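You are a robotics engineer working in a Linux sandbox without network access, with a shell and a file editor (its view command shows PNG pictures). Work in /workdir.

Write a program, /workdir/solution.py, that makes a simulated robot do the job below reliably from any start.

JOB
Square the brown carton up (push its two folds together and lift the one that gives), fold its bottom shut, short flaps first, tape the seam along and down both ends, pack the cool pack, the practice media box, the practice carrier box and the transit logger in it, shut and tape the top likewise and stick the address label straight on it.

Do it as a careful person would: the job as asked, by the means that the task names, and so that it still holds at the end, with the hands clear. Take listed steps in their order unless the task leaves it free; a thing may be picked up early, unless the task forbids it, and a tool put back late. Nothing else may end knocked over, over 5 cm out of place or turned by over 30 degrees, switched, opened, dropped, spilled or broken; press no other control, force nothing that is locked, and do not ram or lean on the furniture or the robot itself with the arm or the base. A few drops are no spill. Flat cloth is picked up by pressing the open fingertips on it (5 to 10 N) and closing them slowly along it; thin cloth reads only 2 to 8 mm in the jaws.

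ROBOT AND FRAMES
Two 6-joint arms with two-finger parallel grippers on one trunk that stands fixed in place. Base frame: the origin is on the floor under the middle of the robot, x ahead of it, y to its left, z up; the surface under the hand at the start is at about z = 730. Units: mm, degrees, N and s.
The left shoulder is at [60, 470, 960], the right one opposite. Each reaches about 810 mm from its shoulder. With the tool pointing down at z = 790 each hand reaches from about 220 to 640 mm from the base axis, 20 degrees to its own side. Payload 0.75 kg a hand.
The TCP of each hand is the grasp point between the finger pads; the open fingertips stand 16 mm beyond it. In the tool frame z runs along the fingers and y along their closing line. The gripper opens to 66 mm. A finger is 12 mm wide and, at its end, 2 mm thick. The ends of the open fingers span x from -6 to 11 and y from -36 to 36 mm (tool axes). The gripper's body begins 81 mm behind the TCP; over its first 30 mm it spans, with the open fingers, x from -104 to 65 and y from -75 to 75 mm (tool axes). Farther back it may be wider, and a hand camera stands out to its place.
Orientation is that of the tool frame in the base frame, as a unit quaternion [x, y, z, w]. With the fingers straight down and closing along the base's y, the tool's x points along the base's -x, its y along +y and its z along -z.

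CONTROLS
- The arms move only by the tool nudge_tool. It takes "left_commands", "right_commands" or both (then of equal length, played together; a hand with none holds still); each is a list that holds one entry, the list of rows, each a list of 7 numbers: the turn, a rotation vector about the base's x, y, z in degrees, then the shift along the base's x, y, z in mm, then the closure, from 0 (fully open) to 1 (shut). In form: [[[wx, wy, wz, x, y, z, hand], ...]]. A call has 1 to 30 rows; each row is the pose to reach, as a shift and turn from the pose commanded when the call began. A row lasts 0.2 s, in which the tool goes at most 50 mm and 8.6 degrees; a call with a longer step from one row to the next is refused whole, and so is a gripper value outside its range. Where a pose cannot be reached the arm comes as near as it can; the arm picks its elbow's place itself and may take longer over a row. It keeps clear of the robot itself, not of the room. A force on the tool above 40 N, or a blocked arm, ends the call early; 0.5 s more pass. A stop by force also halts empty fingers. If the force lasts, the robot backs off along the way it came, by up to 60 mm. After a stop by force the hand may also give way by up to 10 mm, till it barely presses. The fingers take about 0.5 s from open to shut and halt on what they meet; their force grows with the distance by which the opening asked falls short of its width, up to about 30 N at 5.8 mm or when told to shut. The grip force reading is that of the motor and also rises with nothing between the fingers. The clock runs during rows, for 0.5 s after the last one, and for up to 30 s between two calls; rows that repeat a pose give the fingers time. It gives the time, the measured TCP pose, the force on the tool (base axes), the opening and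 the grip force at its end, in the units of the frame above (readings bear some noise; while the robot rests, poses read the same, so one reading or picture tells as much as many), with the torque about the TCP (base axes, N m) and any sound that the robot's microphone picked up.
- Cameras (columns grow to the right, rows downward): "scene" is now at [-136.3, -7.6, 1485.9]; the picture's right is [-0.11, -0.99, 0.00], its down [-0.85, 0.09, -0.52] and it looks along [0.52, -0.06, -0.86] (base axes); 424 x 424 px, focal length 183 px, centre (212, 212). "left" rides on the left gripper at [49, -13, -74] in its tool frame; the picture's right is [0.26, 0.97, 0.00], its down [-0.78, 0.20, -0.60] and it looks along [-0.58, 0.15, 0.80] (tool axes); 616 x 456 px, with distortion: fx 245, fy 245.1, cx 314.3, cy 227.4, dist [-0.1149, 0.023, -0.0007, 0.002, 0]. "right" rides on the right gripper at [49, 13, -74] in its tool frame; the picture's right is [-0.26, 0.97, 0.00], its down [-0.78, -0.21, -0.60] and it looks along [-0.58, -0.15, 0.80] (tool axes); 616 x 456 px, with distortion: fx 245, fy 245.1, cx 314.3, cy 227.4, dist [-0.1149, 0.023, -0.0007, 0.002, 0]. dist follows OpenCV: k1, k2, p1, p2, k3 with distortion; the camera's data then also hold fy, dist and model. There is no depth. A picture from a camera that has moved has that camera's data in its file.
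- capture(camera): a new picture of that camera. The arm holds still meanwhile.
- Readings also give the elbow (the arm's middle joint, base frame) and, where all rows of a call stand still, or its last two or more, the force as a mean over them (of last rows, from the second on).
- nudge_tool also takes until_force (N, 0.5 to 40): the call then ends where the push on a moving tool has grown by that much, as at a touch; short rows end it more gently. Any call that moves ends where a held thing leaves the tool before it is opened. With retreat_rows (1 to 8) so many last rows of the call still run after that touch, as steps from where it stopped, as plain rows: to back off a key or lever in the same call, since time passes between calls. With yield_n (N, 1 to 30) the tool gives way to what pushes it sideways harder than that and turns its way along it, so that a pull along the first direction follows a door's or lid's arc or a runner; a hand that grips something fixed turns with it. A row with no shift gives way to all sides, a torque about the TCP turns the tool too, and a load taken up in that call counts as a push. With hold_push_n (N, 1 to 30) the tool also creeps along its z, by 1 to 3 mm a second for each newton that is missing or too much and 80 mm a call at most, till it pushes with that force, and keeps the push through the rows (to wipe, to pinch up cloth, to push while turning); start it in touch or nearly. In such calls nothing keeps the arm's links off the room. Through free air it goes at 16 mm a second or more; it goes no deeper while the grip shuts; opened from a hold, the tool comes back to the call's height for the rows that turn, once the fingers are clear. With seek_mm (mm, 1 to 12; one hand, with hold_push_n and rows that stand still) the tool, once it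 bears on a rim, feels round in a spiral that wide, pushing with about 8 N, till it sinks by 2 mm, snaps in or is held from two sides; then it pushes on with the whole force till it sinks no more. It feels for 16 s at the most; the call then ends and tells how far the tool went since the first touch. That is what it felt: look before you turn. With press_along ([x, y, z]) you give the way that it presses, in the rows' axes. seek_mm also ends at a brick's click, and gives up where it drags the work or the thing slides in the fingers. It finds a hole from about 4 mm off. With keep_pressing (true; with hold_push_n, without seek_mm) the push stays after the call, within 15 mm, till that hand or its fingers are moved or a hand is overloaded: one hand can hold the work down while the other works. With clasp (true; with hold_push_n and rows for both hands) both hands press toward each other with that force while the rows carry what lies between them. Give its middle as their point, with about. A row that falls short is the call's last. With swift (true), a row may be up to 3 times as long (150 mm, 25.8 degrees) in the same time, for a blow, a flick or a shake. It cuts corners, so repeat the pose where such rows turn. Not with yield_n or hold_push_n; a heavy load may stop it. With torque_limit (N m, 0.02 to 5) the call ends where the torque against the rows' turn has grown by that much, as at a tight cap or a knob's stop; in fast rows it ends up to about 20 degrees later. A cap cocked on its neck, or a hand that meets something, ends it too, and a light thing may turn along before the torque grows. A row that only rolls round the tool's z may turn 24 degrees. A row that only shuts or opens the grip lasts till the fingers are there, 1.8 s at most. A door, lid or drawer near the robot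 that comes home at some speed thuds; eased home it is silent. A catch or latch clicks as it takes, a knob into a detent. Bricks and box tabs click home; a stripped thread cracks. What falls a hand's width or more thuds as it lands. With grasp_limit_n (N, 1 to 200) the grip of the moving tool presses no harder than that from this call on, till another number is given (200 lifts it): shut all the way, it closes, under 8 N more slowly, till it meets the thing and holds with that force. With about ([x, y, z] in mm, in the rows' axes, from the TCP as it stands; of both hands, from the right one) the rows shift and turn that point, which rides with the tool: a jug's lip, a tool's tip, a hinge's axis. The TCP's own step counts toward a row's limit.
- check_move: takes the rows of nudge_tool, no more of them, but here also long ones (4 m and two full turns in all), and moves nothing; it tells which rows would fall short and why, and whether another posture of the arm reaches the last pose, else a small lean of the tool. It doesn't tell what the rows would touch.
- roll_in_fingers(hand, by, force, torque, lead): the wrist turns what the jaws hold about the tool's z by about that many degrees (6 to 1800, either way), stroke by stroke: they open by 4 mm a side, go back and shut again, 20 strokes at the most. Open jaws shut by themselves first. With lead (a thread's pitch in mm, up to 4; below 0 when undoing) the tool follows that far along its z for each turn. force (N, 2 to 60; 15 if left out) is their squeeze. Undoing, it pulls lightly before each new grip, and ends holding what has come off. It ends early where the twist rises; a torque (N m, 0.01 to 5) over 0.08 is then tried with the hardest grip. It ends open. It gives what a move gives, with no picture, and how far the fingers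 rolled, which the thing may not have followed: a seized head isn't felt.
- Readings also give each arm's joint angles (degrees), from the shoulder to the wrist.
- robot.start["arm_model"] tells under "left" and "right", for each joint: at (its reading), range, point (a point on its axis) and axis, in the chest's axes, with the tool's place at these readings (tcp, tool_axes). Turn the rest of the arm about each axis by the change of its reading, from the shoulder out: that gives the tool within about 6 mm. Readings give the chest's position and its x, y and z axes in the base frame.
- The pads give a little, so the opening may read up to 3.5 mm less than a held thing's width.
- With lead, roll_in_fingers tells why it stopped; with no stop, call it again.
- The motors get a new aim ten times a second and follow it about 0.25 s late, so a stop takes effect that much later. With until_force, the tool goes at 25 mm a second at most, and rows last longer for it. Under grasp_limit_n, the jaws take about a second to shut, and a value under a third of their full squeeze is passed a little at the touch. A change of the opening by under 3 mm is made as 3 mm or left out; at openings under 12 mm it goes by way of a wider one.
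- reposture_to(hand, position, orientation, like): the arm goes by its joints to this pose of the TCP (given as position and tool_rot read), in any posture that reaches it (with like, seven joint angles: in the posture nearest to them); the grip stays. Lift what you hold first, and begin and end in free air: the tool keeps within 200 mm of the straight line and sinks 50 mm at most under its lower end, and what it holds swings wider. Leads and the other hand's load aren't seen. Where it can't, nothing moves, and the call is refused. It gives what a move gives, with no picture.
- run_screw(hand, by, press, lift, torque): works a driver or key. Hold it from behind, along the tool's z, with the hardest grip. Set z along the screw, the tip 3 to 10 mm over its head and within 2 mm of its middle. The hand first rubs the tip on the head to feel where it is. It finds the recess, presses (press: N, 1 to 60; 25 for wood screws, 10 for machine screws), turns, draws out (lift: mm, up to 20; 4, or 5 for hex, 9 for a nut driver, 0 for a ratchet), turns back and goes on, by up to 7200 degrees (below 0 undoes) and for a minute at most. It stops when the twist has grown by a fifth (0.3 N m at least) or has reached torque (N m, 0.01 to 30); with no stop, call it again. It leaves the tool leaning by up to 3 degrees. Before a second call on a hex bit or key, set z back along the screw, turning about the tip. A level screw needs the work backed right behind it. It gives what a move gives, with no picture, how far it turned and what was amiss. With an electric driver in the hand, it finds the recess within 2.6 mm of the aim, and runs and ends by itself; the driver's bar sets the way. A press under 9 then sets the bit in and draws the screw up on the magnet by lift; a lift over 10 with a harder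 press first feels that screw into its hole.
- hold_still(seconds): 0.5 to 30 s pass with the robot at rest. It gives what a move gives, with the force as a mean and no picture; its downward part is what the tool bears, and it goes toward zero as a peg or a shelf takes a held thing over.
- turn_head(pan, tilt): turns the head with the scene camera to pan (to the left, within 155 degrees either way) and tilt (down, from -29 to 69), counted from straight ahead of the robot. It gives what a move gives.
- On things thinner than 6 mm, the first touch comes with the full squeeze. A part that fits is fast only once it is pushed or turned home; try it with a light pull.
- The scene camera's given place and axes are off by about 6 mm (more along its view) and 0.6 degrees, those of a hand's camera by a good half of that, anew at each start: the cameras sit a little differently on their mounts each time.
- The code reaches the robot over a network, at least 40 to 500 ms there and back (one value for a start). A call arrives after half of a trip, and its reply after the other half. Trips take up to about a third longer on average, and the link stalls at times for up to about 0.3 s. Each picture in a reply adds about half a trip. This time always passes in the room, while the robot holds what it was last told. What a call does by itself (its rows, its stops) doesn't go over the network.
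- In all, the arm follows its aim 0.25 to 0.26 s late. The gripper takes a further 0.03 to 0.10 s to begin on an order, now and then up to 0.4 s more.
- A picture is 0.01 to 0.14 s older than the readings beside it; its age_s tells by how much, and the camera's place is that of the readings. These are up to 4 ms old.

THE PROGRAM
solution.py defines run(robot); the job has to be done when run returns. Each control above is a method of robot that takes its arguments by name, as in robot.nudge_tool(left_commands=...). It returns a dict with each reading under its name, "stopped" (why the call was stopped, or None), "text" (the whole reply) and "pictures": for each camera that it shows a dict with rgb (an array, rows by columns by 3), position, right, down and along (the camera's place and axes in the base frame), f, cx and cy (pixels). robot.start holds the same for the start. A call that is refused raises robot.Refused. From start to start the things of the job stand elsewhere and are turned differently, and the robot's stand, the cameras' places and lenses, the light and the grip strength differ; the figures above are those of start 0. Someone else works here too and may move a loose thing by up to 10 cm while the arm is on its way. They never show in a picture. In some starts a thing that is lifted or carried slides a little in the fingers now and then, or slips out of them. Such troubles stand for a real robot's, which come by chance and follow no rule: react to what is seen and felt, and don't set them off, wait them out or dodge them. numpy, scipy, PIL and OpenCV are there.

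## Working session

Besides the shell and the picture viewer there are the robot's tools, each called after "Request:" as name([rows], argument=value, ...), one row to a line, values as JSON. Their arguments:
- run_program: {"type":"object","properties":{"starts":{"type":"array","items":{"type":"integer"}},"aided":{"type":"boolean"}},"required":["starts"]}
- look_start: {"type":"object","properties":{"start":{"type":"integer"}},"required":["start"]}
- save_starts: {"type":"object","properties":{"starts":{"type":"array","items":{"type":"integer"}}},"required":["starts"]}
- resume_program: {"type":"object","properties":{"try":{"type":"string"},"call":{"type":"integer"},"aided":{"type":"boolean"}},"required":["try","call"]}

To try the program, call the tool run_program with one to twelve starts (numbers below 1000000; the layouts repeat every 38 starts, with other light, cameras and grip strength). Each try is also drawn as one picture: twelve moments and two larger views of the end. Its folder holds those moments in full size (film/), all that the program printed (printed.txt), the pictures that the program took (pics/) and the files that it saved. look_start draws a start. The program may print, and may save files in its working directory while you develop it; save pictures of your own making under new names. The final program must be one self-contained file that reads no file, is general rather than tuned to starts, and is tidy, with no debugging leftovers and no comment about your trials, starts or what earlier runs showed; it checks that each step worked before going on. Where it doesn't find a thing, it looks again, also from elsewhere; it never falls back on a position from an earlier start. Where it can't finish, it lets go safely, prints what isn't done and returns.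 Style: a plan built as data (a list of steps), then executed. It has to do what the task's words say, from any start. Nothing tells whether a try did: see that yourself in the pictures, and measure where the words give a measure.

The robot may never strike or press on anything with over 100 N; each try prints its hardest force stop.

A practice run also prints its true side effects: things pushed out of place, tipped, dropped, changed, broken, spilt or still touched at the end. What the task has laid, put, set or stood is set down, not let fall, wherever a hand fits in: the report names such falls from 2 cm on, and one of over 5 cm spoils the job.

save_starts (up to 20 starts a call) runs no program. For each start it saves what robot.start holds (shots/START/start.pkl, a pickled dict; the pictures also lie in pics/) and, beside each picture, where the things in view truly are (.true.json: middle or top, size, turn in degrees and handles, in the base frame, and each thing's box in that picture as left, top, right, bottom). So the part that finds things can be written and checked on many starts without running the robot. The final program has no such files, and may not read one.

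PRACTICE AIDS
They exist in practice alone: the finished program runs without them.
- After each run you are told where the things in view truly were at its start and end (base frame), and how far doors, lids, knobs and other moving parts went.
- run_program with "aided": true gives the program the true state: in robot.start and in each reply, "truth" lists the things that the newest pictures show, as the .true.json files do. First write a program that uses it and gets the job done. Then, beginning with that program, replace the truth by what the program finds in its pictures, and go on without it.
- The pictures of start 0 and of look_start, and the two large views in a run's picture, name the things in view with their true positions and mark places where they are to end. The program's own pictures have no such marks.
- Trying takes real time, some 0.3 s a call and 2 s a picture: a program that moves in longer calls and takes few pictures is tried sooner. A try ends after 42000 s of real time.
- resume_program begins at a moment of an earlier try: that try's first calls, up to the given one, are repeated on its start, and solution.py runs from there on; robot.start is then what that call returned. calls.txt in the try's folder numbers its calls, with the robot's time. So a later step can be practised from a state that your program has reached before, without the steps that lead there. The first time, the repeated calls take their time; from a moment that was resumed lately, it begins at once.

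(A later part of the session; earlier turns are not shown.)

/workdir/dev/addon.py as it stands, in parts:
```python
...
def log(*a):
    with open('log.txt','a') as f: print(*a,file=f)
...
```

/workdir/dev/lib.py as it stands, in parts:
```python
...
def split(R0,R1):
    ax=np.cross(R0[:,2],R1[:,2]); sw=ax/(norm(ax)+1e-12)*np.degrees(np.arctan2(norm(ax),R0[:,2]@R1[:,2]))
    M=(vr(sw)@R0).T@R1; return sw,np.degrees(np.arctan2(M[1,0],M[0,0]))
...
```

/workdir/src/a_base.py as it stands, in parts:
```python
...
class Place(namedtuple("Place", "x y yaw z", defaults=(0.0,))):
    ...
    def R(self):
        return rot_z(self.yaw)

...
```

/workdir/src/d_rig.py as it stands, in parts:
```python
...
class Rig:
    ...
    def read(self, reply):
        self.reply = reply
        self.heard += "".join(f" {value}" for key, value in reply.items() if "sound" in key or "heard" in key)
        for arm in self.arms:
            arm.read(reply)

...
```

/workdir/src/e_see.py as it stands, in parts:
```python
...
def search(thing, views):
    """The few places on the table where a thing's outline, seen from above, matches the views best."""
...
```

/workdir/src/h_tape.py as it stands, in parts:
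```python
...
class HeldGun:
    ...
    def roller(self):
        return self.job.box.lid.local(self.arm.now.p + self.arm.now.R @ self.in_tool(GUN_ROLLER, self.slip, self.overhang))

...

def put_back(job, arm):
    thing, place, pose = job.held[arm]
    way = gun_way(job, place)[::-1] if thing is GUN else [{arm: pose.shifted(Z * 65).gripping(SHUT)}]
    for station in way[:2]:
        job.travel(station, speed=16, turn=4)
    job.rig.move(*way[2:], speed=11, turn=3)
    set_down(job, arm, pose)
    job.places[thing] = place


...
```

Request:
run_program(starts=[0,1,2,3,4,5,6,9,11], aided=true)

```text
start 0: the program ran to its end; ended at 517 s after 323 calls; force stops 1, the hardest at 40 N; side effects: none; picture: runs/096_start0/film.png
truly, at the start (base frame, mm): cool pack middle [496.0, 266.0, 742.0], turned -81.0 degrees; brown carton inside top [454.0, 56.0, 808.0], turned -122.0 degrees; practice media box middle [362.0, 320.0, 749.0], turned 135.0 degrees; practice carrier box middle [357.0, 445.0, 743.0], turned -161.0 degrees; transit logger middle [515.0, 377.0, 739.0], turned 26.0 degrees; address label middle [343.0, -519.0, 806.0], turned -62.0 degrees; brown carton left bottom flap middle [439.0, 107.0, 738.0], turned to 0.0 degrees (shut 90.0, open 0.0); brown carton back bottom flap middle [337.0, -47.0, 741.0], turned to 0.0 degrees (shut 90.0, open 0.0); brown carton front bottom flap middle [417.0, 79.0, 732.0], turned to 0.0 degrees (shut 90.0, open 0.0); brown carton back wall middle [412.0, -95.0, 741.0], turned to 178.0 degrees (shut 90.0, open 0.0); brown carton left wall middle [511.0, 61.0, 738.0], turned to 2.0 degrees (shut 90.0, open 0.0); brown carton back top flap middle [487.0, -142.0, 741.0], turned to 0.0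 degrees (shut 90.0, open 0.0); brown carton left top flap middle [583.0, 16.0, 738.0], turned to 0.0 degrees (shut 90.0, open 0.0); brown carton front top flap middle [567.0, -16.0, 732.0], turned to 0.0 degrees (shut 90.0, open 0.0)
truly, at the end (base frame, mm): brown carton middle [345.0, -168.0, 856.0], turned -67.0 degrees; cool pack middle [496.0, 266.0, 742.0], turned -81.0 degrees; brown carton inside top [416.0, -138.0, 901.0], turned -67.0 degrees; practice media box middle [518.0, 466.0, 749.0], turned 177.0 degrees; practice carrier box middle [357.0, 445.0, 743.0], turned -161.0 degrees; transit logger middle [515.0, 377.0, 739.0], turned 26.0 degrees; address label middle [343.0, -519.0, 806.0], turned -62.0 degrees; label feeder middle [366.0, -507.0, 767.0], turned -62.0 degrees; brown carton right wall middle [460.0, -242.0, 856.0], turned to 89.6 degrees (shut 90.0, open 0.0); brown carton right bottom flap middle [445.0, -207.0, 903.0], turned to 90.0 degrees (shut 90.0, open 0.0); blue tape gun middle [493.0, -339.0, 759.0], turned 5.0 degrees; brown carton front bottom flap middle [380.0, -154.0, 907.0], turned to 90.3 degrees (shut 90.0, open 0.0); brown carton right top flap middle [460.0, -242.0, 772.0], turned to 0.0 degrees (shut 90.0, open 0.0); brown carton back bottom flap middle [452.0, -124.0, 907.0], turned to 90.3 degrees (shut 90.0, open 0.0); brown carton front top flap middle [345.0, -169.0, 768.0], turned to -0.4 degrees (shut 90.0, open 0.0); brown carton back wall middle [487.0, -109.0, 856.0], turned to 90.4 degrees (shut 90.0, open 0.0)
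truly, parts that move: brown carton left bottom flap turns from 90 (shut) to 0 (open) degrees: 0 at the start, 0 to 108.7 on the way, 90 at the end; brown carton back bottom flap turns from 90 (shut) to 0 (open) degrees: 0 at the start, 0 to 90.3 on the way, 90.3 at the end; brown carton front bottom flap turns from 90 (shut) to 0 (open) degrees: 0 at the start, 0 to 90.4 on the way, 90.3 at the end; brown carton back wall turns from 90 (shut) to 0 (open) degrees: 178 at the start, 45 to 178 on the way, 90.4 at the end; brown carton left wall turns from 90 (shut) to 0 (open) degrees: 2 at the start, 2 to 135 on the way, 89.6 at the end; brown carton back top flap turns from 90 (shut) to 0 (open) degrees: 0 at the start, -0.7 to 6.2 on the way, 1 at the end; brown carton left top flap turns from 90 (shut) to 0 (open) degrees: 0 at the start, 0 to 0 on the way, -0 at the end; brown carton front top flap turns from 90 (shut) to 0 (open) degrees: 0 at the start, -1.4 to 2.9 on the way, -0.4 at the end
tape the bottom: the tape gun has slipped
tape the bottom: stopped in row 4 (right hand): the force on the tool passed its limit at 40 N
GAVE UP at 6

start 1: the program ran to its end; ended at 911 s after 508 calls; force stops 0; side effects: course media was dropped, not set down; practice media box was let fall 20 cm into its place; picture: runs/096_start1/film.png
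truly, at the start (base frame, mm): brown carton middle [344.0, 5.0, 732.0], turned -74.0 degrees; cool pack middle [331.0, 243.0, 742.0], turned 36.0 degrees; brown carton inside top [301.0, -8.0, 808.0], turned -74.0 degrees; practice media box middle [375.0, 427.0, 749.0], turned 167.0 degrees; practice carrier box middle [465.0, 217.0, 743.0], turned 173.0 degrees; transit logger middle [586.0, 330.0, 739.0], turned -126.0 degrees; address label middle [384.0, -530.0, 806.0], turned -83.0 degrees; brown carton front bottom flap middle [259.0, -20.0, 732.0], turned to 0.0 degrees (shut 90.0, open 0.0); brown carton left bottom flap middle [253.0, 15.0, 738.0], turned to 0.0 degrees (shut 90.0, open 0.0); brown carton back bottom flap middle [301.0, -164.0, 741.0], turned to 0.0 degrees (shut 90.0, open 0.0); brown carton left wall middle [334.0, 39.0, 738.0], turned to 2.0 degrees (shut 90.0, open 0.0); brown carton back wall middle [386.0, -139.0, 741.0], turned to 178.0 degrees (shut 90.0, open 0.0); brown carton front top flap middle [429.0, 30.0, 732.0], turned to 0.0 degrees (shut 90.0, open 0.0); brown carton left top flap middle [416.0, 63.0, 738.0], turned to 0.0 degrees (shut 90.0, open 0.0); brown carton back top flap middle [472.0, -114.0, 741.0], turned to 0.0 degrees (shut 90.0, open 0.0); blue tape gun middle [426.0, -329.0, 759.0], turned 20.0 degrees
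truly, at the end (base frame, mm): brown carton middle [479.0, 40.0, 782.0], turned -95.0 degrees; cool pack middle [407.0, 104.0, 749.0], turned -91.0 degrees; brown carton inside top [403.0, 46.0, 738.0], turned -95.0 degrees; practice media box middle [427.0, 14.0, 769.0], turned -98.0 degrees; practice carrier box middle [526.0, 446.0, 743.0], turned -179.0 degrees; transit logger middle [586.0, 330.0, 739.0], turned -126.0 degrees; address label middle [384.0, -530.0, 806.0], turned -83.0 degrees; label feeder middle [410.0, -527.0, 767.0], turned -83.0 degrees; brown carton left top flap middle [412.0, 158.0, 867.0], turned to -1.2 degrees (shut 90.0, open 0.0); blue tape gun middle [433.0, -328.0, 759.0], turned 20.0 degrees; brown carton left wall middle [412.0, 157.0, 782.0], turned to 89.7 degrees (shut 90.0, open 0.0); brown carton back top flap middle [317.0, 52.0, 870.0], turned to -13.8 degrees (shut 90.0, open 0.0); brown carton left bottom flap middle [409.0, 119.0, 735.0], turned to 89.8 degrees (shut 90.0, open 0.0); brown carton front top flap middle [492.0, 39.0, 869.0], turned to -19.2 degrees (shut 90.0, open 0.0); brown carton back wall middle [326.0, 52.0, 782.0], turned to 90.3 degrees (shut 90.0, open 0.0); brown carton back bottom flap middle [364.0, 49.0, 732.0], turned to 90.1 degrees (shut 90.0, open 0.0)
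truly, parts that move: brown carton front bottom flap turns from 90 (shut) to 0 (open) degrees: 0 at the start, 0 to 90.3 on the way, 90.1 at the end; brown carton left bottom flap turns from 90 (shut) to 0 (open) degrees: 0 at the start, 0 to 108.3 on the way, 89.8 at the end; brown carton back bottom flap turns from 90 (shut) to 0 (open) degrees: 0 at the start, 0 to 90.3 on the way, 90.1 at the end; brown carton left wall turns from 90 (shut) to 0 (open) degrees: 2 at the start, 2 to 135 on the way, 89.7 at the end; brown carton back wall turns from 90 (shut) to 0 (open) degrees: 178 at the start, 45 to 178 on the way, 90.3 at the end; brown carton front top flap turns from 90 (shut) to 0 (open) degrees: 0 at the start, -43.3 to 3.9 on the way, -19.2 at the end; brown carton left top flap turns from 90 (shut) to 0 (open) degrees: 0 at the start, -1.2 to 0 on the way, -1.2 at the end; brown carton back top flap turns from 90 (shut) to 0 (open) degrees: 0 at the start, -33.5 to 4.7 on the way, -13.8 at the end
square the carton up: stopped in row 1 (left hand): the held thing left the tool
tape the bottom: the tape gun has slipped
pack the practice media box: stopped in row 3 (left hand): the held thing left the tool
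pack the practice media box: things keep moving
GAVE UP at 10

start 2: the program ran to its end; ended at 1056 s after 694 calls; force stops 0; side effects: course label is still touched; picture: runs/096_start2/film.png
truly, at the start (base frame, mm): brown carton middle [466.0, -104.0, 732.0], turned -77.0 degrees; cool pack middle [318.0, 231.0, 742.0], turned -24.0 degrees; brown carton inside top [422.0, -114.0, 808.0], turned -77.0 degrees; practice media box middle [299.0, 386.0, 749.0], turned -38.0 degrees; practice carrier box middle [470.0, 138.0, 743.0], turned -60.0 degrees; transit logger middle [577.0, 158.0, 739.0], turned -137.0 degrees; address label middle [409.0, -614.0, 806.0], turned -103.0 degrees; brown carton back bottom flap middle [413.0, -270.0, 741.0], turned to 0.0 degrees (shut 90.0, open 0.0); brown carton front bottom flap middle [379.0, -124.0, 732.0], turned to 0.0 degrees (shut 90.0, open 0.0); brown carton left bottom flap middle [375.0, -89.0, 738.0], turned to 0.0 degrees (shut 90.0, open 0.0); brown carton back wall middle [500.0, -250.0, 741.0], turned to 178.0 degrees (shut 90.0, open 0.0); brown carton left wall middle [458.0, -70.0, 738.0], turned to 2.0 degrees (shut 90.0, open 0.0); brown carton back top flap middle [586.0, -230.0, 741.0], turned to 0.0 degrees (shut 90.0, open 0.0); blue tape gun middle [446.0, -441.0, 759.0], turned -7.0 degrees; brown carton front top flap middle [552.0, -84.0, 732.0], turned to 0.0 degrees (shut 90.0, open 0.0); brown carton left top flap middle [541.0, -51.0, 738.0], turned to 0.0 degrees (shut 90.0, open 0.0)
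truly, at the end (base frame, mm): brown carton middle [482.0, -99.0, 782.0], turned -73.0 degrees; address label middle [356.0, -450.0, 940.0], turned -71.0 degrees; blue tape gun middle [454.0, -440.0, 759.0], turned -7.0 degrees; label feeder middle [434.0, -620.0, 767.0], turned -103.0 degrees; brown carton right top flap middle [430.0, -193.0, 829.0], turned to 90.0 degrees (shut 90.0, open 0.0); brown carton right wall middle [442.0, -230.0, 782.0], turned to 88.9 degrees (shut 90.0, open 0.0); brown carton back top flap middle [373.0, -135.0, 833.0], turned to 90.2 degrees (shut 90.0, open 0.0); brown carton back wall middle [336.0, -146.0, 782.0], turned to 91.1 degrees (shut 90.0, open 0.0); brown carton front top flap middle [446.0, -110.0, 833.0], turned to 90.3 degrees (shut 90.0, open 0.0); brown carton left wall middle [376.0, -16.0, 782.0], turned to 88.9 degrees (shut 90.0, open 0.0); brown carton left top flap middle [388.0, -52.0, 829.0], turned to 90.0 degrees (shut 90.0, open 0.0)
truly, parts that move: brown carton back bottom flap turns from 90 (shut) to 0 (open) degrees: 0 at the start, 0 to 90.3 on the way, 90 at the end; brown carton front bottom flap turns from 90 (shut) to 0 (open) degrees: 0 at the start, 0 to 90.3 on the way, 90 at the end; brown carton left bottom flap turns from 90 (shut) to 0 (open) degrees: 0 at the start, 0 to 108.9 on the way, 89.7 at the end; brown carton back wall turns from 90 (shut) to 0 (open) degrees: 178 at the start, 45 to 178 on the way, 91.1 at the end; brown carton left wall turns from 90 (shut) to 0 (open) degrees: 2 at the start, 2 to 135 on the way, 88.9 at the end; brown carton back top flap turns from 90 (shut) to 0 (open) degrees: 0 at the start, -29.7 to 90.3 on the way, 90.2 at the end; brown carton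 front top flap turns from 90 (shut) to 0 (open) degrees: 0 at the start, -42.7 to 90.3 on the way, 90.3 at the end; brown carton left top flap turns from 90 (shut) to 0 (open) degrees: 0 at the start, 0 to 109.3 on the way, 90 at the end
stick the address label on: the carton does not stand as it should
stick the address label on: the carton does not stand as it should
GAVE UP at 17

start 3: the program ran to its end; ended at 727 s after 457 calls; force stops 0; side effects: none; picture: runs/096_start3/film.png
truly, at the start (base frame, mm): brown carton middle [420.0, -15.0, 732.0], turned -90.0 degrees; cool pack middle [367.0, 174.0, 742.0], turned 162.0 degrees; brown carton inside top [375.0, -15.0, 808.0], turned -90.0 degrees; practice media box middle [363.0, 392.0, 749.0], turned -106.0 degrees; practice carrier box middle [549.0, 256.0, 743.0], turned -108.0 degrees; transit logger middle [432.0, 276.0, 739.0], turned 107.0 degrees; address label middle [375.0, -535.0, 806.0], turned -90.0 degrees; brown carton back bottom flap middle [331.0, -165.0, 741.0], turned to 0.0 degrees (shut 90.0, open 0.0); brown carton back wall middle [420.0, -165.0, 741.0], turned to 178.0 degrees (shut 90.0, open 0.0); brown carton front bottom flap middle [331.0, -15.0, 732.0], turned to 0.0 degrees (shut 90.0, open 0.0); brown carton left bottom flap middle [335.0, 20.0, 738.0], turned to 0.0 degrees (shut 90.0, open 0.0); brown carton left wall middle [420.0, 20.0, 738.0], turned to 2.0 degrees (shut 90.0, open 0.0); brown carton back top flap middle [509.0, -165.0, 741.0], turned to 0.0 degrees (shut 90.0, open 0.0); brown carton front top flap middle [509.0, -15.0, 732.0], turned to 0.0 degrees (shut 90.0, open 0.0); brown carton left top flap middle [505.0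, 20.0, 738.0], turned to 0.0 degrees (shut 90.0, open 0.0); blue tape gun middle [444.0, -391.0, 759.0], turned 10.0 degrees
truly, at the end (base frame, mm): brown carton middle [337.0, -143.0, 856.0], turned -72.0 degrees; cool pack middle [562.0, 278.0, 742.0], turned 46.0 degrees; brown carton inside top [410.0, -119.0, 901.0], turned -72.0 degrees; practice media box middle [363.0, 392.0, 749.0], turned -106.0 degrees; practice carrier box middle [502.0, 386.0, 743.0], turned -44.0 degrees; transit logger middle [432.0, 276.0, 739.0], turned 107.0 degrees; address label middle [375.0, -535.0, 806.0], turned -90.0 degrees; label feeder middle [401.0, -535.0, 767.0], turned -90.0 degrees; blue tape gun middle [453.0, -385.0, 759.0], turned 11.0 degrees; brown carton right wall middle [446.0, -227.0, 856.0], turned to 88.5 degrees (shut 90.0, open 0.0); brown carton right bottom flap middle [435.0, -191.0, 903.0], turned to 90.0 degrees (shut 90.0, open 0.0); brown carton right top flap middle [446.0, -227.0, 772.0], turned to 0.0 degrees (shut 90.0, open 0.0); brown carton front bottom flap middle [374.0, -131.0, 907.0], turned to 90.2 degrees (shut 90.0, open 0.0); brown carton back bottom flap middle [448.0, -111.0, 907.0], turned to 90.3 degrees (shut 90.0, open 0.0); brown carton front top flap middle [338.0, -143.0, 768.0], turned to 0.2 degrees (shut 90.0, open 0.0); brown carton left wall middle [376.0, -15.0, 856.0], turned to 88.5 degrees (shut 90.0, open 0.0)
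truly, parts that move: brown carton back bottom flap turns from 90 (shut) to 0 (open) degrees: 0 at the start, 0 to 90.3 on the way, 90.3 at the end; brown carton back wall turns from 90 (shut) to 0 (open) degrees: 178 at the start, 45 to 178 on the way, 91.5 at the end; brown carton front bottom flap turns from 90 (shut) to 0 (open) degrees: 0 at the start, 0 to 90.3 on the way, 90.2 at the end; brown carton left bottom flap turns from 90 (shut) to 0 (open) degrees: 0 at the start, 0 to 108.4 on the way, 90 at the end; brown carton left wall turns from 90 (shut) to 0 (open) degrees: 2 at the start, 2 to 135 on the way, 88.5 at the end; brown carton back top flap turns from 90 (shut) to 0 (open) degrees: 0 at the start, -0.6 to 4.3 on the way, 1.4 at the end; brown carton front top flap turns from 90 (shut) to 0 (open) degrees: 0 at the start, -1.9 to 3.3 on the way, 0.2 at the end; brown carton left top flap turns from 90 (shut) to 0 (open) degrees: 0 at the start, 0 to 0 on the way, -0 at the end
tape the bottom: the tape has gaps
tape the bottom: the tape has gaps
GAVE UP at 6

start 4: the program ran to its end; ended at 552 s after 364 calls; force stops 0; side effects: none; picture: runs/096_start4/film.png
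truly, at the start (base frame, mm): brown carton middle [361.0, -67.0, 732.0], turned -65.0 degrees; cool pack middle [531.0, 209.0, 742.0], turned 166.0 degrees; brown carton inside top [320.0, -85.0, 808.0], turned -65.0 degrees; practice media box middle [310.0, 238.0, 749.0], turned -97.0 degrees; practice carrier box middle [313.0, 119.0, 743.0], turned -5.0 degrees; transit logger middle [442.0, 319.0, 739.0], turned 2.0 degrees; address label middle [398.0, -625.0, 806.0], turned -56.0 degrees; brown carton back wall middle [423.0, -203.0, 741.0], turned to 178.0 degrees (shut 90.0, open 0.0); brown carton back bottom flap middle [343.0, -240.0, 741.0], turned to 0.0 degrees (shut 90.0, open 0.0); brown carton back top flap middle [504.0, -166.0, 741.0], turned to 0.0 degrees (shut 90.0, open 0.0); brown carton front bottom flap middle [280.0, -104.0, 732.0], turned to 0.0 degrees (shut 90.0, open 0.0); brown carton left wall middle [346.0, -35.0, 738.0], turned to 2.0 degrees (shut 90.0, open 0.0); brown carton left top flap middle [423.0, 1.0, 738.0], turned to 0.0 degrees (shut 90.0, open 0.0); brown carton left bottom flap middle [269.0, -70.0, 738.0], turned to 0.0 degrees (shut 90.0, open 0.0); brown carton front top flap middle [442.0, -30.0, 732.0], turned to 0.0 degrees (shut 90.0, open 0.0); blue tape gun middle [455.0, -434.0, 759.0], turned 0.0 degrees
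truly, at the end (base frame, mm): brown carton middle [334.0, -126.0, 856.0], turned -74.0 degrees; cool pack middle [456.0, 255.0, 742.0], turned -178.0 degrees; brown carton inside top [408.0, -105.0, 901.0], turned -74.0 degrees; practice media box middle [554.0, 320.0, 749.0], turned 92.0 degrees; practice carrier box middle [331.0, 341.0, 743.0], turned 1.0 degrees; transit logger middle [442.0, 319.0, 739.0], turned 2.0 degrees; address label middle [398.0, -625.0, 806.0], turned -56.0 degrees; blue tape gun middle [462.0, -428.0, 759.0], turned 0.0 degrees; label feeder middle [420.0, -610.0, 767.0], turned -56.0 degrees; brown carton right wall middle [439.0, -212.0, 856.0], turned to 89.7 degrees (shut 90.0, open 0.0); brown carton right bottom flap middle [428.0, -176.0, 903.0], turned to 90.0 degrees (shut 90.0, open 0.0); brown carton right top flap middle [439.0, -212.0, 772.0], turned to -0.0 degrees (shut 90.0, open 0.0); brown carton front bottom flap middle [371.0, -115.0, 907.0], turned to 90.2 degrees (shut 90.0, open 0.0); brown carton back bottom flap middle [445.0, -95.0, 907.0], turned to 90.3 degrees (shut 90.0, open 0.0); brown carton left wall middle [377.0, 3.0, 856.0], turned to 89.7 degrees (shut 90.0, open 0.0); brown carton front top flap middle [334.0, -126.0, 768.0], turned to -0.1 degrees (shut 90.0, open 0.0)
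truly, parts that move: brown carton back wall turns from 90 (shut) to 0 (open) degrees: 178 at the start, 45 to 178 on the way, 90.3 at the end; brown carton back bottom flap turns from 90 (shut) to 0 (open) degrees: 0 at the start, 0 to 90.3 on the way, 90.3 at the end; brown carton back top flap turns from 90 (shut) to 0 (open) degrees: 0 at the start, -2 to 6.5 on the way, 1.6 at the end; brown carton front bottom flap turns from 90 (shut) to 0 (open) degrees: 0 at the start, 0 to 90.3 on the way, 90.2 at the end; brown carton left wall turns from 90 (shut) to 0 (open) degrees: 2 at the start, 2 to 135 on the way, 89.7 at the end; brown carton left top flap turns from 90 (shut) to 0 (open) degrees: 0 at the start, 0 to 0 on the way, 0 at the end; brown carton left bottom flap turns from 90 (shut) to 0 (open) degrees: 0 at the start, 0 to 109.3 on the way, 90 at the end; brown carton front top flap turns from 90 (shut) to 0 (open) degrees: 0 at the start, -1.7 to 2.1 on the way, -0.1 at the end
tape the bottom: stopped in row 7 (right hand): the held thing left the tool
tape the bottom: the tape has gaps
GAVE UP at 6

start 5: the program ran to its end; ended at 634 s after 341 calls; force stops 0; side effects: none; picture: runs/096_start5/film.png
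truly, at the start (base frame, mm): brown carton middle [395.0, 20.0, 732.0], turned -128.0 degrees; cool pack middle [336.0, 263.0, 742.0], turned 77.0 degrees; brown carton inside top [360.0, 47.0, 808.0], turned -128.0 degrees; practice media box middle [299.0, 378.0, 749.0], turned -179.0 degrees; practice carrier box middle [446.0, 400.0, 743.0], turned 143.0 degrees; transit logger middle [549.0, 200.0, 739.0], turned 53.0 degrees; address label middle [340.0, -515.0, 806.0], turned -71.0 degrees; brown carton back wall middle [304.0, -99.0, 741.0], turned to 178.0 degrees (shut 90.0, open 0.0); brown carton left wall middle [417.0, 47.0, 738.0], turned to 2.0 degrees (shut 90.0, open 0.0); brown carton back top flap middle [374.0, -153.0, 741.0], turned to 0.0 degrees (shut 90.0, open 0.0); brown carton back bottom flap middle [233.0, -45.0, 741.0], turned to 0.0 degrees (shut 90.0, open 0.0); brown carton front top flap middle [466.0, -35.0, 732.0], turned to 0.0 degrees (shut 90.0, open 0.0); brown carton front bottom flap middle [325.0, 74.0, 732.0], turned to 0.0 degrees (shut 90.0, open 0.0); brown carton left top flap middle [484.0, -4.0, 738.0], turned to 0.0 degrees (shut 90.0, open 0.0); brown carton left bottom flap middle [349.0, 99.0, 738.0], turned to 0.0 degrees (shut 90.0, open 0.0); blue tape gun middle [441.0, -334.0, 759.0], turned 3.0 degrees
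truly, at the end (base frame, mm): brown carton middle [424.0, -189.0, 856.0], turned -42.0 degrees; cool pack middle [573.0, 380.0, 742.0], turned -88.0 degrees; brown carton inside top [476.0, -132.0, 901.0], turned -42.0 degrees; practice media box middle [299.0, 378.0, 749.0], turned -179.0 degrees; practice carrier box middle [446.0, 400.0, 743.0], turned 143.0 degrees; transit logger middle [549.0, 276.0, 739.0], turned 180.0 degrees; address label middle [340.0, -515.0, 806.0], turned -71.0 degrees; label feeder middle [365.0, -506.0, 767.0], turned -71.0 degrees; blue tape gun middle [443.0, -331.0, 759.0], turned 3.0 degrees; brown carton front bottom flap middle [443.0, -169.0, 934.0], turned to 44.9 degrees (shut 90.0, open 0.0); brown carton right bottom flap middle [528.0, -181.0, 904.0], turned to 88.4 degrees (shut 90.0, open 0.0); brown carton right wall middle [557.0, -206.0, 856.0], turned to 92.0 degrees (shut 90.0, open 0.0); brown carton front top flap middle [425.0, -188.0, 768.0], turned to 1.3 degrees (shut 90.0, open 0.0); brown carton right top flap middle [557.0, -206.0, 772.0], turned to 0.0 degrees (shut 90.0, open 0.0); brown carton left bottom flap middle [421.0, -80.0, 904.0], turned to 88.7 degrees (shut 90.0, open 0.0); brown carton back bottom flap middle [504.0, -94.0, 930.0], turned to 52.9 degrees (shut 90.0, open 0.0)
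truly, parts that move: brown carton back wall turns from 90 (shut) to 0 (open) degrees: 178 at the start, 45 to 178 on the way, 88 at the end; brown carton left wall turns from 90 (shut) to 0 (open) degrees: 2 at the start, 2 to 135 on the way, 92 at the end; brown carton back top flap turns from 90 (shut) to 0 (open) degrees: 0 at the start, -1.5 to 3.3 on the way, -1.5 at the end; brown carton back bottom flap turns from 90 (shut) to 0 (open) degrees: 0 at the start, -0.2 to 90.3 on the way, 52.9 at the end; brown carton front top flap turns from 90 (shut) to 0 (open) degrees: 0 at the start, -2.3 to 1.8 on the way, 1.3 at the end; brown carton front bottom flap turns from 90 (shut) to 0 (open) degrees: 0 at the start, 0 to 90.3 on the way, 44.9 at the end; brown carton left top flap turns from 90 (shut) to 0 (open) degrees: 0 at the start, 0 to 0 on the way, 0 at the end; brown carton left bottom flap turns from 90 (shut) to 0 (open) degrees: 0 at the start, 0 to 108.5 on the way, 88.7 at the end
tape the bottom: the tape has gaps
tape the bottom: things keep moving
GAVE UP at 6

start 6: the program ran to its end; ended at 1292 s after 875 calls; force stops 0; side effects: course label is still touched; picture: runs/096_start6/film.png
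truly, at the start (base frame, mm): brown carton middle [354.0, -45.0, 732.0], turned -70.0 degrees; cool pack middle [340.0, 164.0, 742.0], turned -5.0 degrees; brown carton inside top [312.0, -60.0, 808.0], turned -70.0 degrees; practice media box middle [370.0, 318.0, 749.0], turned -1.0 degrees; practice carrier box middle [467.0, 161.0, 743.0], turned -95.0 degrees; transit logger middle [532.0, 330.0, 739.0], turned 173.0 degrees; address label middle [289.0, -543.0, 806.0], turned -96.0 degrees; brown carton left wall middle [342.0, -12.0, 738.0], turned to 2.0 degrees (shut 90.0, open 0.0); brown carton left top flap middle [422.0, 17.0, 738.0], turned to 0.0 degrees (shut 90.0, open 0.0); brown carton left bottom flap middle [262.0, -41.0, 738.0], turned to 0.0 degrees (shut 90.0, open 0.0); brown carton front bottom flap middle [270.0, -75.0, 732.0], turned to 0.0 degrees (shut 90.0, open 0.0); brown carton front top flap middle [437.0, -15.0, 732.0], turned to 0.0 degrees (shut 90.0, open 0.0); brown carton back bottom flap middle [322.0, -216.0, 741.0], turned to 0.0 degrees (shut 90.0, open 0.0); brown carton back wall middle [405.0, -186.0, 741.0], turned to 178.0 degrees (shut 90.0, open 0.0); brown carton back top flap middle [489.0, -155.0, 741.0], turned to 0.0 degrees (shut 90.0, open 0.0); blue tape gun middle [440.0, -366.0, 759.0], turned 8.0 degrees
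truly, at the end (base frame, mm): brown carton middle [489.0, -99.0, 782.0], turned -73.0 degrees; address label middle [362.0, -438.0, 943.0], turned -63.0 degrees; label feeder middle [314.0, -546.0, 767.0], turned -96.0 degrees; blue tape gun middle [458.0, -364.0, 759.0], turned 8.0 degrees; brown carton right top flap middle [437.0, -193.0, 829.0], turned to 90.0 degrees (shut 90.0, open 0.0); brown carton right wall middle [449.0, -229.0, 782.0], turned to 88.8 degrees (shut 90.0, open 0.0); brown carton back top flap middle [379.0, -135.0, 833.0], turned to 90.2 degrees (shut 90.0, open 0.0); brown carton back wall middle [343.0, -147.0, 782.0], turned to 91.2 degrees (shut 90.0, open 0.0); brown carton front top flap middle [452.0, -110.0, 833.0], turned to 90.3 degrees (shut 90.0, open 0.0); brown carton left wall middle [382.0, -16.0, 782.0], turned to 88.8 degrees (shut 90.0, open 0.0); brown carton left top flap middle [394.0, -52.0, 829.0], turned to 90.0 degrees (shut 90.0, open 0.0)
truly, parts that move: brown carton left wall turns from 90 (shut) to 0 (open) degrees: 2 at the start, 2 to 135 on the way, 88.8 at the end; brown carton left top flap turns from 90 (shut) to 0 (open) degrees: 0 at the start, 0 to 109.8 on the way, 90 at the end; brown carton left bottom flap turns from 90 (shut) to 0 (open) degrees: 0 at the start, 0 to 108.7 on the way, 89.7 at the end; brown carton front bottom flap turns from 90 (shut) to 0 (open) degrees: 0 at the start, 0 to 90.3 on the way, 90 at the end; brown carton front top flap turns from 90 (shut) to 0 (open) degrees: 0 at the start, -41.5 to 90.3 on the way, 90.3 at the end; brown carton back bottom flap turns from 90 (shut) to 0 (open) degrees: 0 at the start, 0 to 90.3 on the way, 90 at the end; brown carton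 back wall turns from 90 (shut) to 0 (open) degrees: 178 at the start, 45 to 178 on the way, 91.2 at the end; brown carton back top flap turns from 90 (shut) to 0 (open) degrees: 0 at the start, -30.5 to 90.3 on the way, 90.2 at the end
square the carton up: neither fold gave
pack the transit logger: stopped in row 5 (left hand): the held thing left the tool
tape the top: the tape has gaps
stick the address label on: the carton does not stand as it should
stick the address label on: the carton does not stand as it should
GAVE UP at 17

start 9: the program ran to its end; ended at 817 s after 465 calls; force stops 0; side effects: none; picture: runs/096_start9/film.png
truly, at the start (base frame, mm): brown carton middle [435.0, -31.0, 732.0], turned -120.0 degrees; cool pack middle [320.0, 210.0, 742.0], turned -83.0 degrees; brown carton inside top [396.0, -8.0, 808.0], turned -120.0 degrees; practice media box middle [487.0, 405.0, 749.0], turned -81.0 degrees; practice carrier box middle [431.0, 213.0, 743.0], turned -57.0 degrees; transit logger middle [633.0, 275.0, 739.0], turned -65.0 degrees; address label middle [419.0, -577.0, 806.0], turned -114.0 degrees; brown carton back bottom flap middle [283.0, -116.0, 741.0], turned to 0.0 degrees (shut 90.0, open 0.0); brown carton back wall middle [360.0, -160.0, 741.0], turned to 178.0 degrees (shut 90.0, open 0.0); brown carton back top flap middle [437.0, -205.0, 741.0], turned to 0.0 degrees (shut 90.0, open 0.0); brown carton front bottom flap middle [358.0, 14.0, 732.0], turned to 0.0 degrees (shut 90.0, open 0.0); brown carton left bottom flap middle [379.0, 42.0, 738.0], turned to 0.0 degrees (shut 90.0, open 0.0); brown carton left wall middle [453.0, 0.0, 738.0], turned to 2.0 degrees (shut 90.0, open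 0.0); brown carton front top flap middle [512.0, -75.0, 732.0], turned to 0.0 degrees (shut 90.0, open 0.0); brown carton left top flap middle [526.0, -43.0, 738.0], turned to 0.0 degrees (shut 90.0, open 0.0); blue tape gun middle [473.0, -366.0, 759.0], turned 24.0 degrees
truly, at the end (base frame, mm): brown carton middle [330.0, -151.0, 856.0], turned -71.0 degrees; cool pack middle [483.0, 260.0, 742.0], turned -179.0 degrees; brown carton inside top [403.0, -126.0, 901.0], turned -71.0 degrees; practice media box middle [487.0, 405.0, 749.0], turned -81.0 degrees; practice carrier box middle [345.0, 379.0, 743.0], turned 0.0 degrees; transit logger middle [633.0, 275.0, 739.0], turned -65.0 degrees; address label middle [419.0, -577.0, 806.0], turned -114.0 degrees; label feeder middle [443.0, -588.0, 767.0], turned -114.0 degrees; brown carton right wall middle [439.0, -233.0, 856.0], turned to 89.2 degrees (shut 90.0, open 0.0); brown carton right bottom flap middle [427.0, -197.0, 903.0], turned to 90.0 degrees (shut 90.0, open 0.0); blue tape gun middle [481.0, -363.0, 759.0], turned 23.0 degrees; brown carton right top flap middle [439.0, -233.0, 772.0], turned to 0.0 degrees (shut 90.0, open 0.0); brown carton front bottom flap middle [366.0, -138.0, 907.0], turned to 90.2 degrees (shut 90.0, open 0.0); brown carton back bottom flap middle [440.0, -115.0, 907.0], turned to 90.3 degrees (shut 90.0, open 0.0); brown carton front top flap middle [330.0, -150.0, 768.0], turned to 0.7 degrees (shut 90.0, open 0.0); brown carton left wall middle [367.0, -21.0, 856.0], turned to 89.2 degrees (shut 90.0, open 0.0)
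truly, parts that move: brown carton back bottom flap turns from 90 (shut) to 0 (open) degrees: 0 at the start, 0 to 90.3 on the way, 90.3 at the end; brown carton back wall turns from 90 (shut) to 0 (open) degrees: 178 at the start, 45 to 178 on the way, 90.8 at the end; brown carton back top flap turns from 90 (shut) to 0 (open) degrees: 0 at the start, -0.7 to 8 on the way, -0.1 at the end; brown carton front bottom flap turns from 90 (shut) to 0 (open) degrees: 0 at the start, 0 to 90.3 on the way, 90.2 at the end; brown carton left bottom flap turns from 90 (shut) to 0 (open) degrees: 0 at the start, 0 to 108.8 on the way, 90 at the end; brown carton left wall turns from 90 (shut) to 0 (open) degrees: 2 at the start, 2 to 135 on the way, 89.2 at the end; brown carton front top flap turns from 90 (shut) to 0 (open) degrees: 0 at the start, -2.3 to 3.1 on the way, 0.7 at the end; brown carton left top flap turns from 90 (shut) to 0 (open) degrees: 0 at the start, 0 to 0 on the way, 0 at the end
tape the bottom: the tape has gaps
tape the bottom: the tape has gaps
GAVE UP at 6

start 11: the program ran to its end; ended at 770 s after 465 calls; force stops 0; side effects: none; picture: runs/096_start11/film.png
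truly, at the start (base frame, mm): brown carton middle [478.0, 42.0, 732.0], turned -100.0 degrees; cool pack middle [552.0, 251.0, 742.0], turned -129.0 degrees; brown carton inside top [434.0, 50.0, 808.0], turned -100.0 degrees; practice media box middle [282.0, 371.0, 749.0], turned 99.0 degrees; practice carrier box middle [327.0, 278.0, 743.0], turned -9.0 degrees; transit logger middle [401.0, 369.0, 739.0], turned -120.0 degrees; address label middle [375.0, -485.0, 806.0], turned -90.0 degrees; brown carton back bottom flap middle [364.0, -90.0, 741.0], turned to 0.0 degrees (shut 90.0, open 0.0); brown carton back wall middle [452.0, -106.0, 741.0], turned to 178.0 degrees (shut 90.0, open 0.0); brown carton front bottom flap middle [391.0, 57.0, 732.0], turned to 0.0 degrees (shut 90.0, open 0.0); brown carton left bottom flap middle [401.0, 91.0, 738.0], turned to 0.0 degrees (shut 90.0, open 0.0); brown carton back top flap middle [539.0, -121.0, 741.0], turned to 0.0 degrees (shut 90.0, open 0.0); brown carton left wall middle [484.0, 76.0, 738.0], turned to 2.0 degrees (shut 90.0, open 0.0); brown carton front top flap middle [565.0, 26.0, 732.0], turned to 0.0 degrees (shut 90.0, open 0.0); brown carton left top flap middle [568.0, 61.0, 738.0], turned to 0.0 degrees (shut 90.0, open 0.0); blue tape gun middle [444.0, -341.0, 759.0], turned 10.0 degrees
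truly, at the end (base frame, mm): brown carton middle [330.0, -146.0, 856.0], turned -73.0 degrees; cool pack middle [566.0, 273.0, 742.0], turned 179.0 degrees; brown carton inside top [403.0, -124.0, 901.0], turned -73.0 degrees; practice media box middle [575.0, 367.0, 749.0], turned 0.0 degrees; practice carrier box middle [449.0, 277.0, 743.0], turned 89.0 degrees; transit logger middle [401.0, 369.0, 739.0], turned -120.0 degrees; address label middle [375.0, -485.0, 806.0], turned -90.0 degrees; label feeder middle [401.0, -485.0, 767.0], turned -90.0 degrees; brown carton right wall middle [436.0, -233.0, 856.0], turned to 88.6 degrees (shut 90.0, open 0.0); brown carton right bottom flap middle [426.0, -196.0, 903.0], turned to 90.0 degrees (shut 90.0, open 0.0); blue tape gun middle [453.0, -341.0, 759.0], turned 10.0 degrees; brown carton right top flap middle [436.0, -233.0, 772.0], turned to 0.0 degrees (shut 90.0, open 0.0); brown carton front bottom flap middle [366.0, -135.0, 907.0], turned to 90.2 degrees (shut 90.0, open 0.0); brown carton back bottom flap middle [441.0, -116.0, 907.0], turned to 90.3 degrees (shut 90.0, open 0.0); brown carton front top flap middle [330.0, -146.0, 768.0], turned to 0.3 degrees (shut 90.0, open 0.0); brown carton left wall middle [371.0, -19.0, 856.0], turned to 88.6 degrees (shut 90.0, open 0.0)
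truly, parts that move: brown carton back bottom flap turns from 90 (shut) to 0 (open) degrees: 0 at the start, 0 to 90.3 on the way, 90.3 at the end; brown carton back wall turns from 90 (shut) to 0 (open) degrees: 178 at the start, 45 to 178 on the way, 91.4 at the end; brown carton front bottom flap turns from 90 (shut) to 0 (open) degrees: 0 at the start, 0 to 90.3 on the way, 90.2 at the end; brown carton left bottom flap turns from 90 (shut) to 0 (open) degrees: 0 at the start, 0 to 108.7 on the way, 90 at the end; brown carton back top flap turns from 90 (shut) to 0 (open) degrees: 0 at the start, -0.8 to 2.6 on the way, 0.8 at the end; brown carton left wall turns from 90 (shut) to 0 (open) degrees: 2 at the start, 2 to 135 on the way, 88.6 at the end; brown carton front top flap turns from 90 (shut) to 0 (open) degrees: 0 at the start, -2.4 to 1.7 on the way, 0.3 at the end; brown carton left top flap turns from 90 (shut) to 0 (open) degrees: 0 at the start, 0 to 0 on the way, 0 at the end
tape the bottom: the tape has gaps
tape the bottom: the tape has gaps
GAVE UP at 6
```

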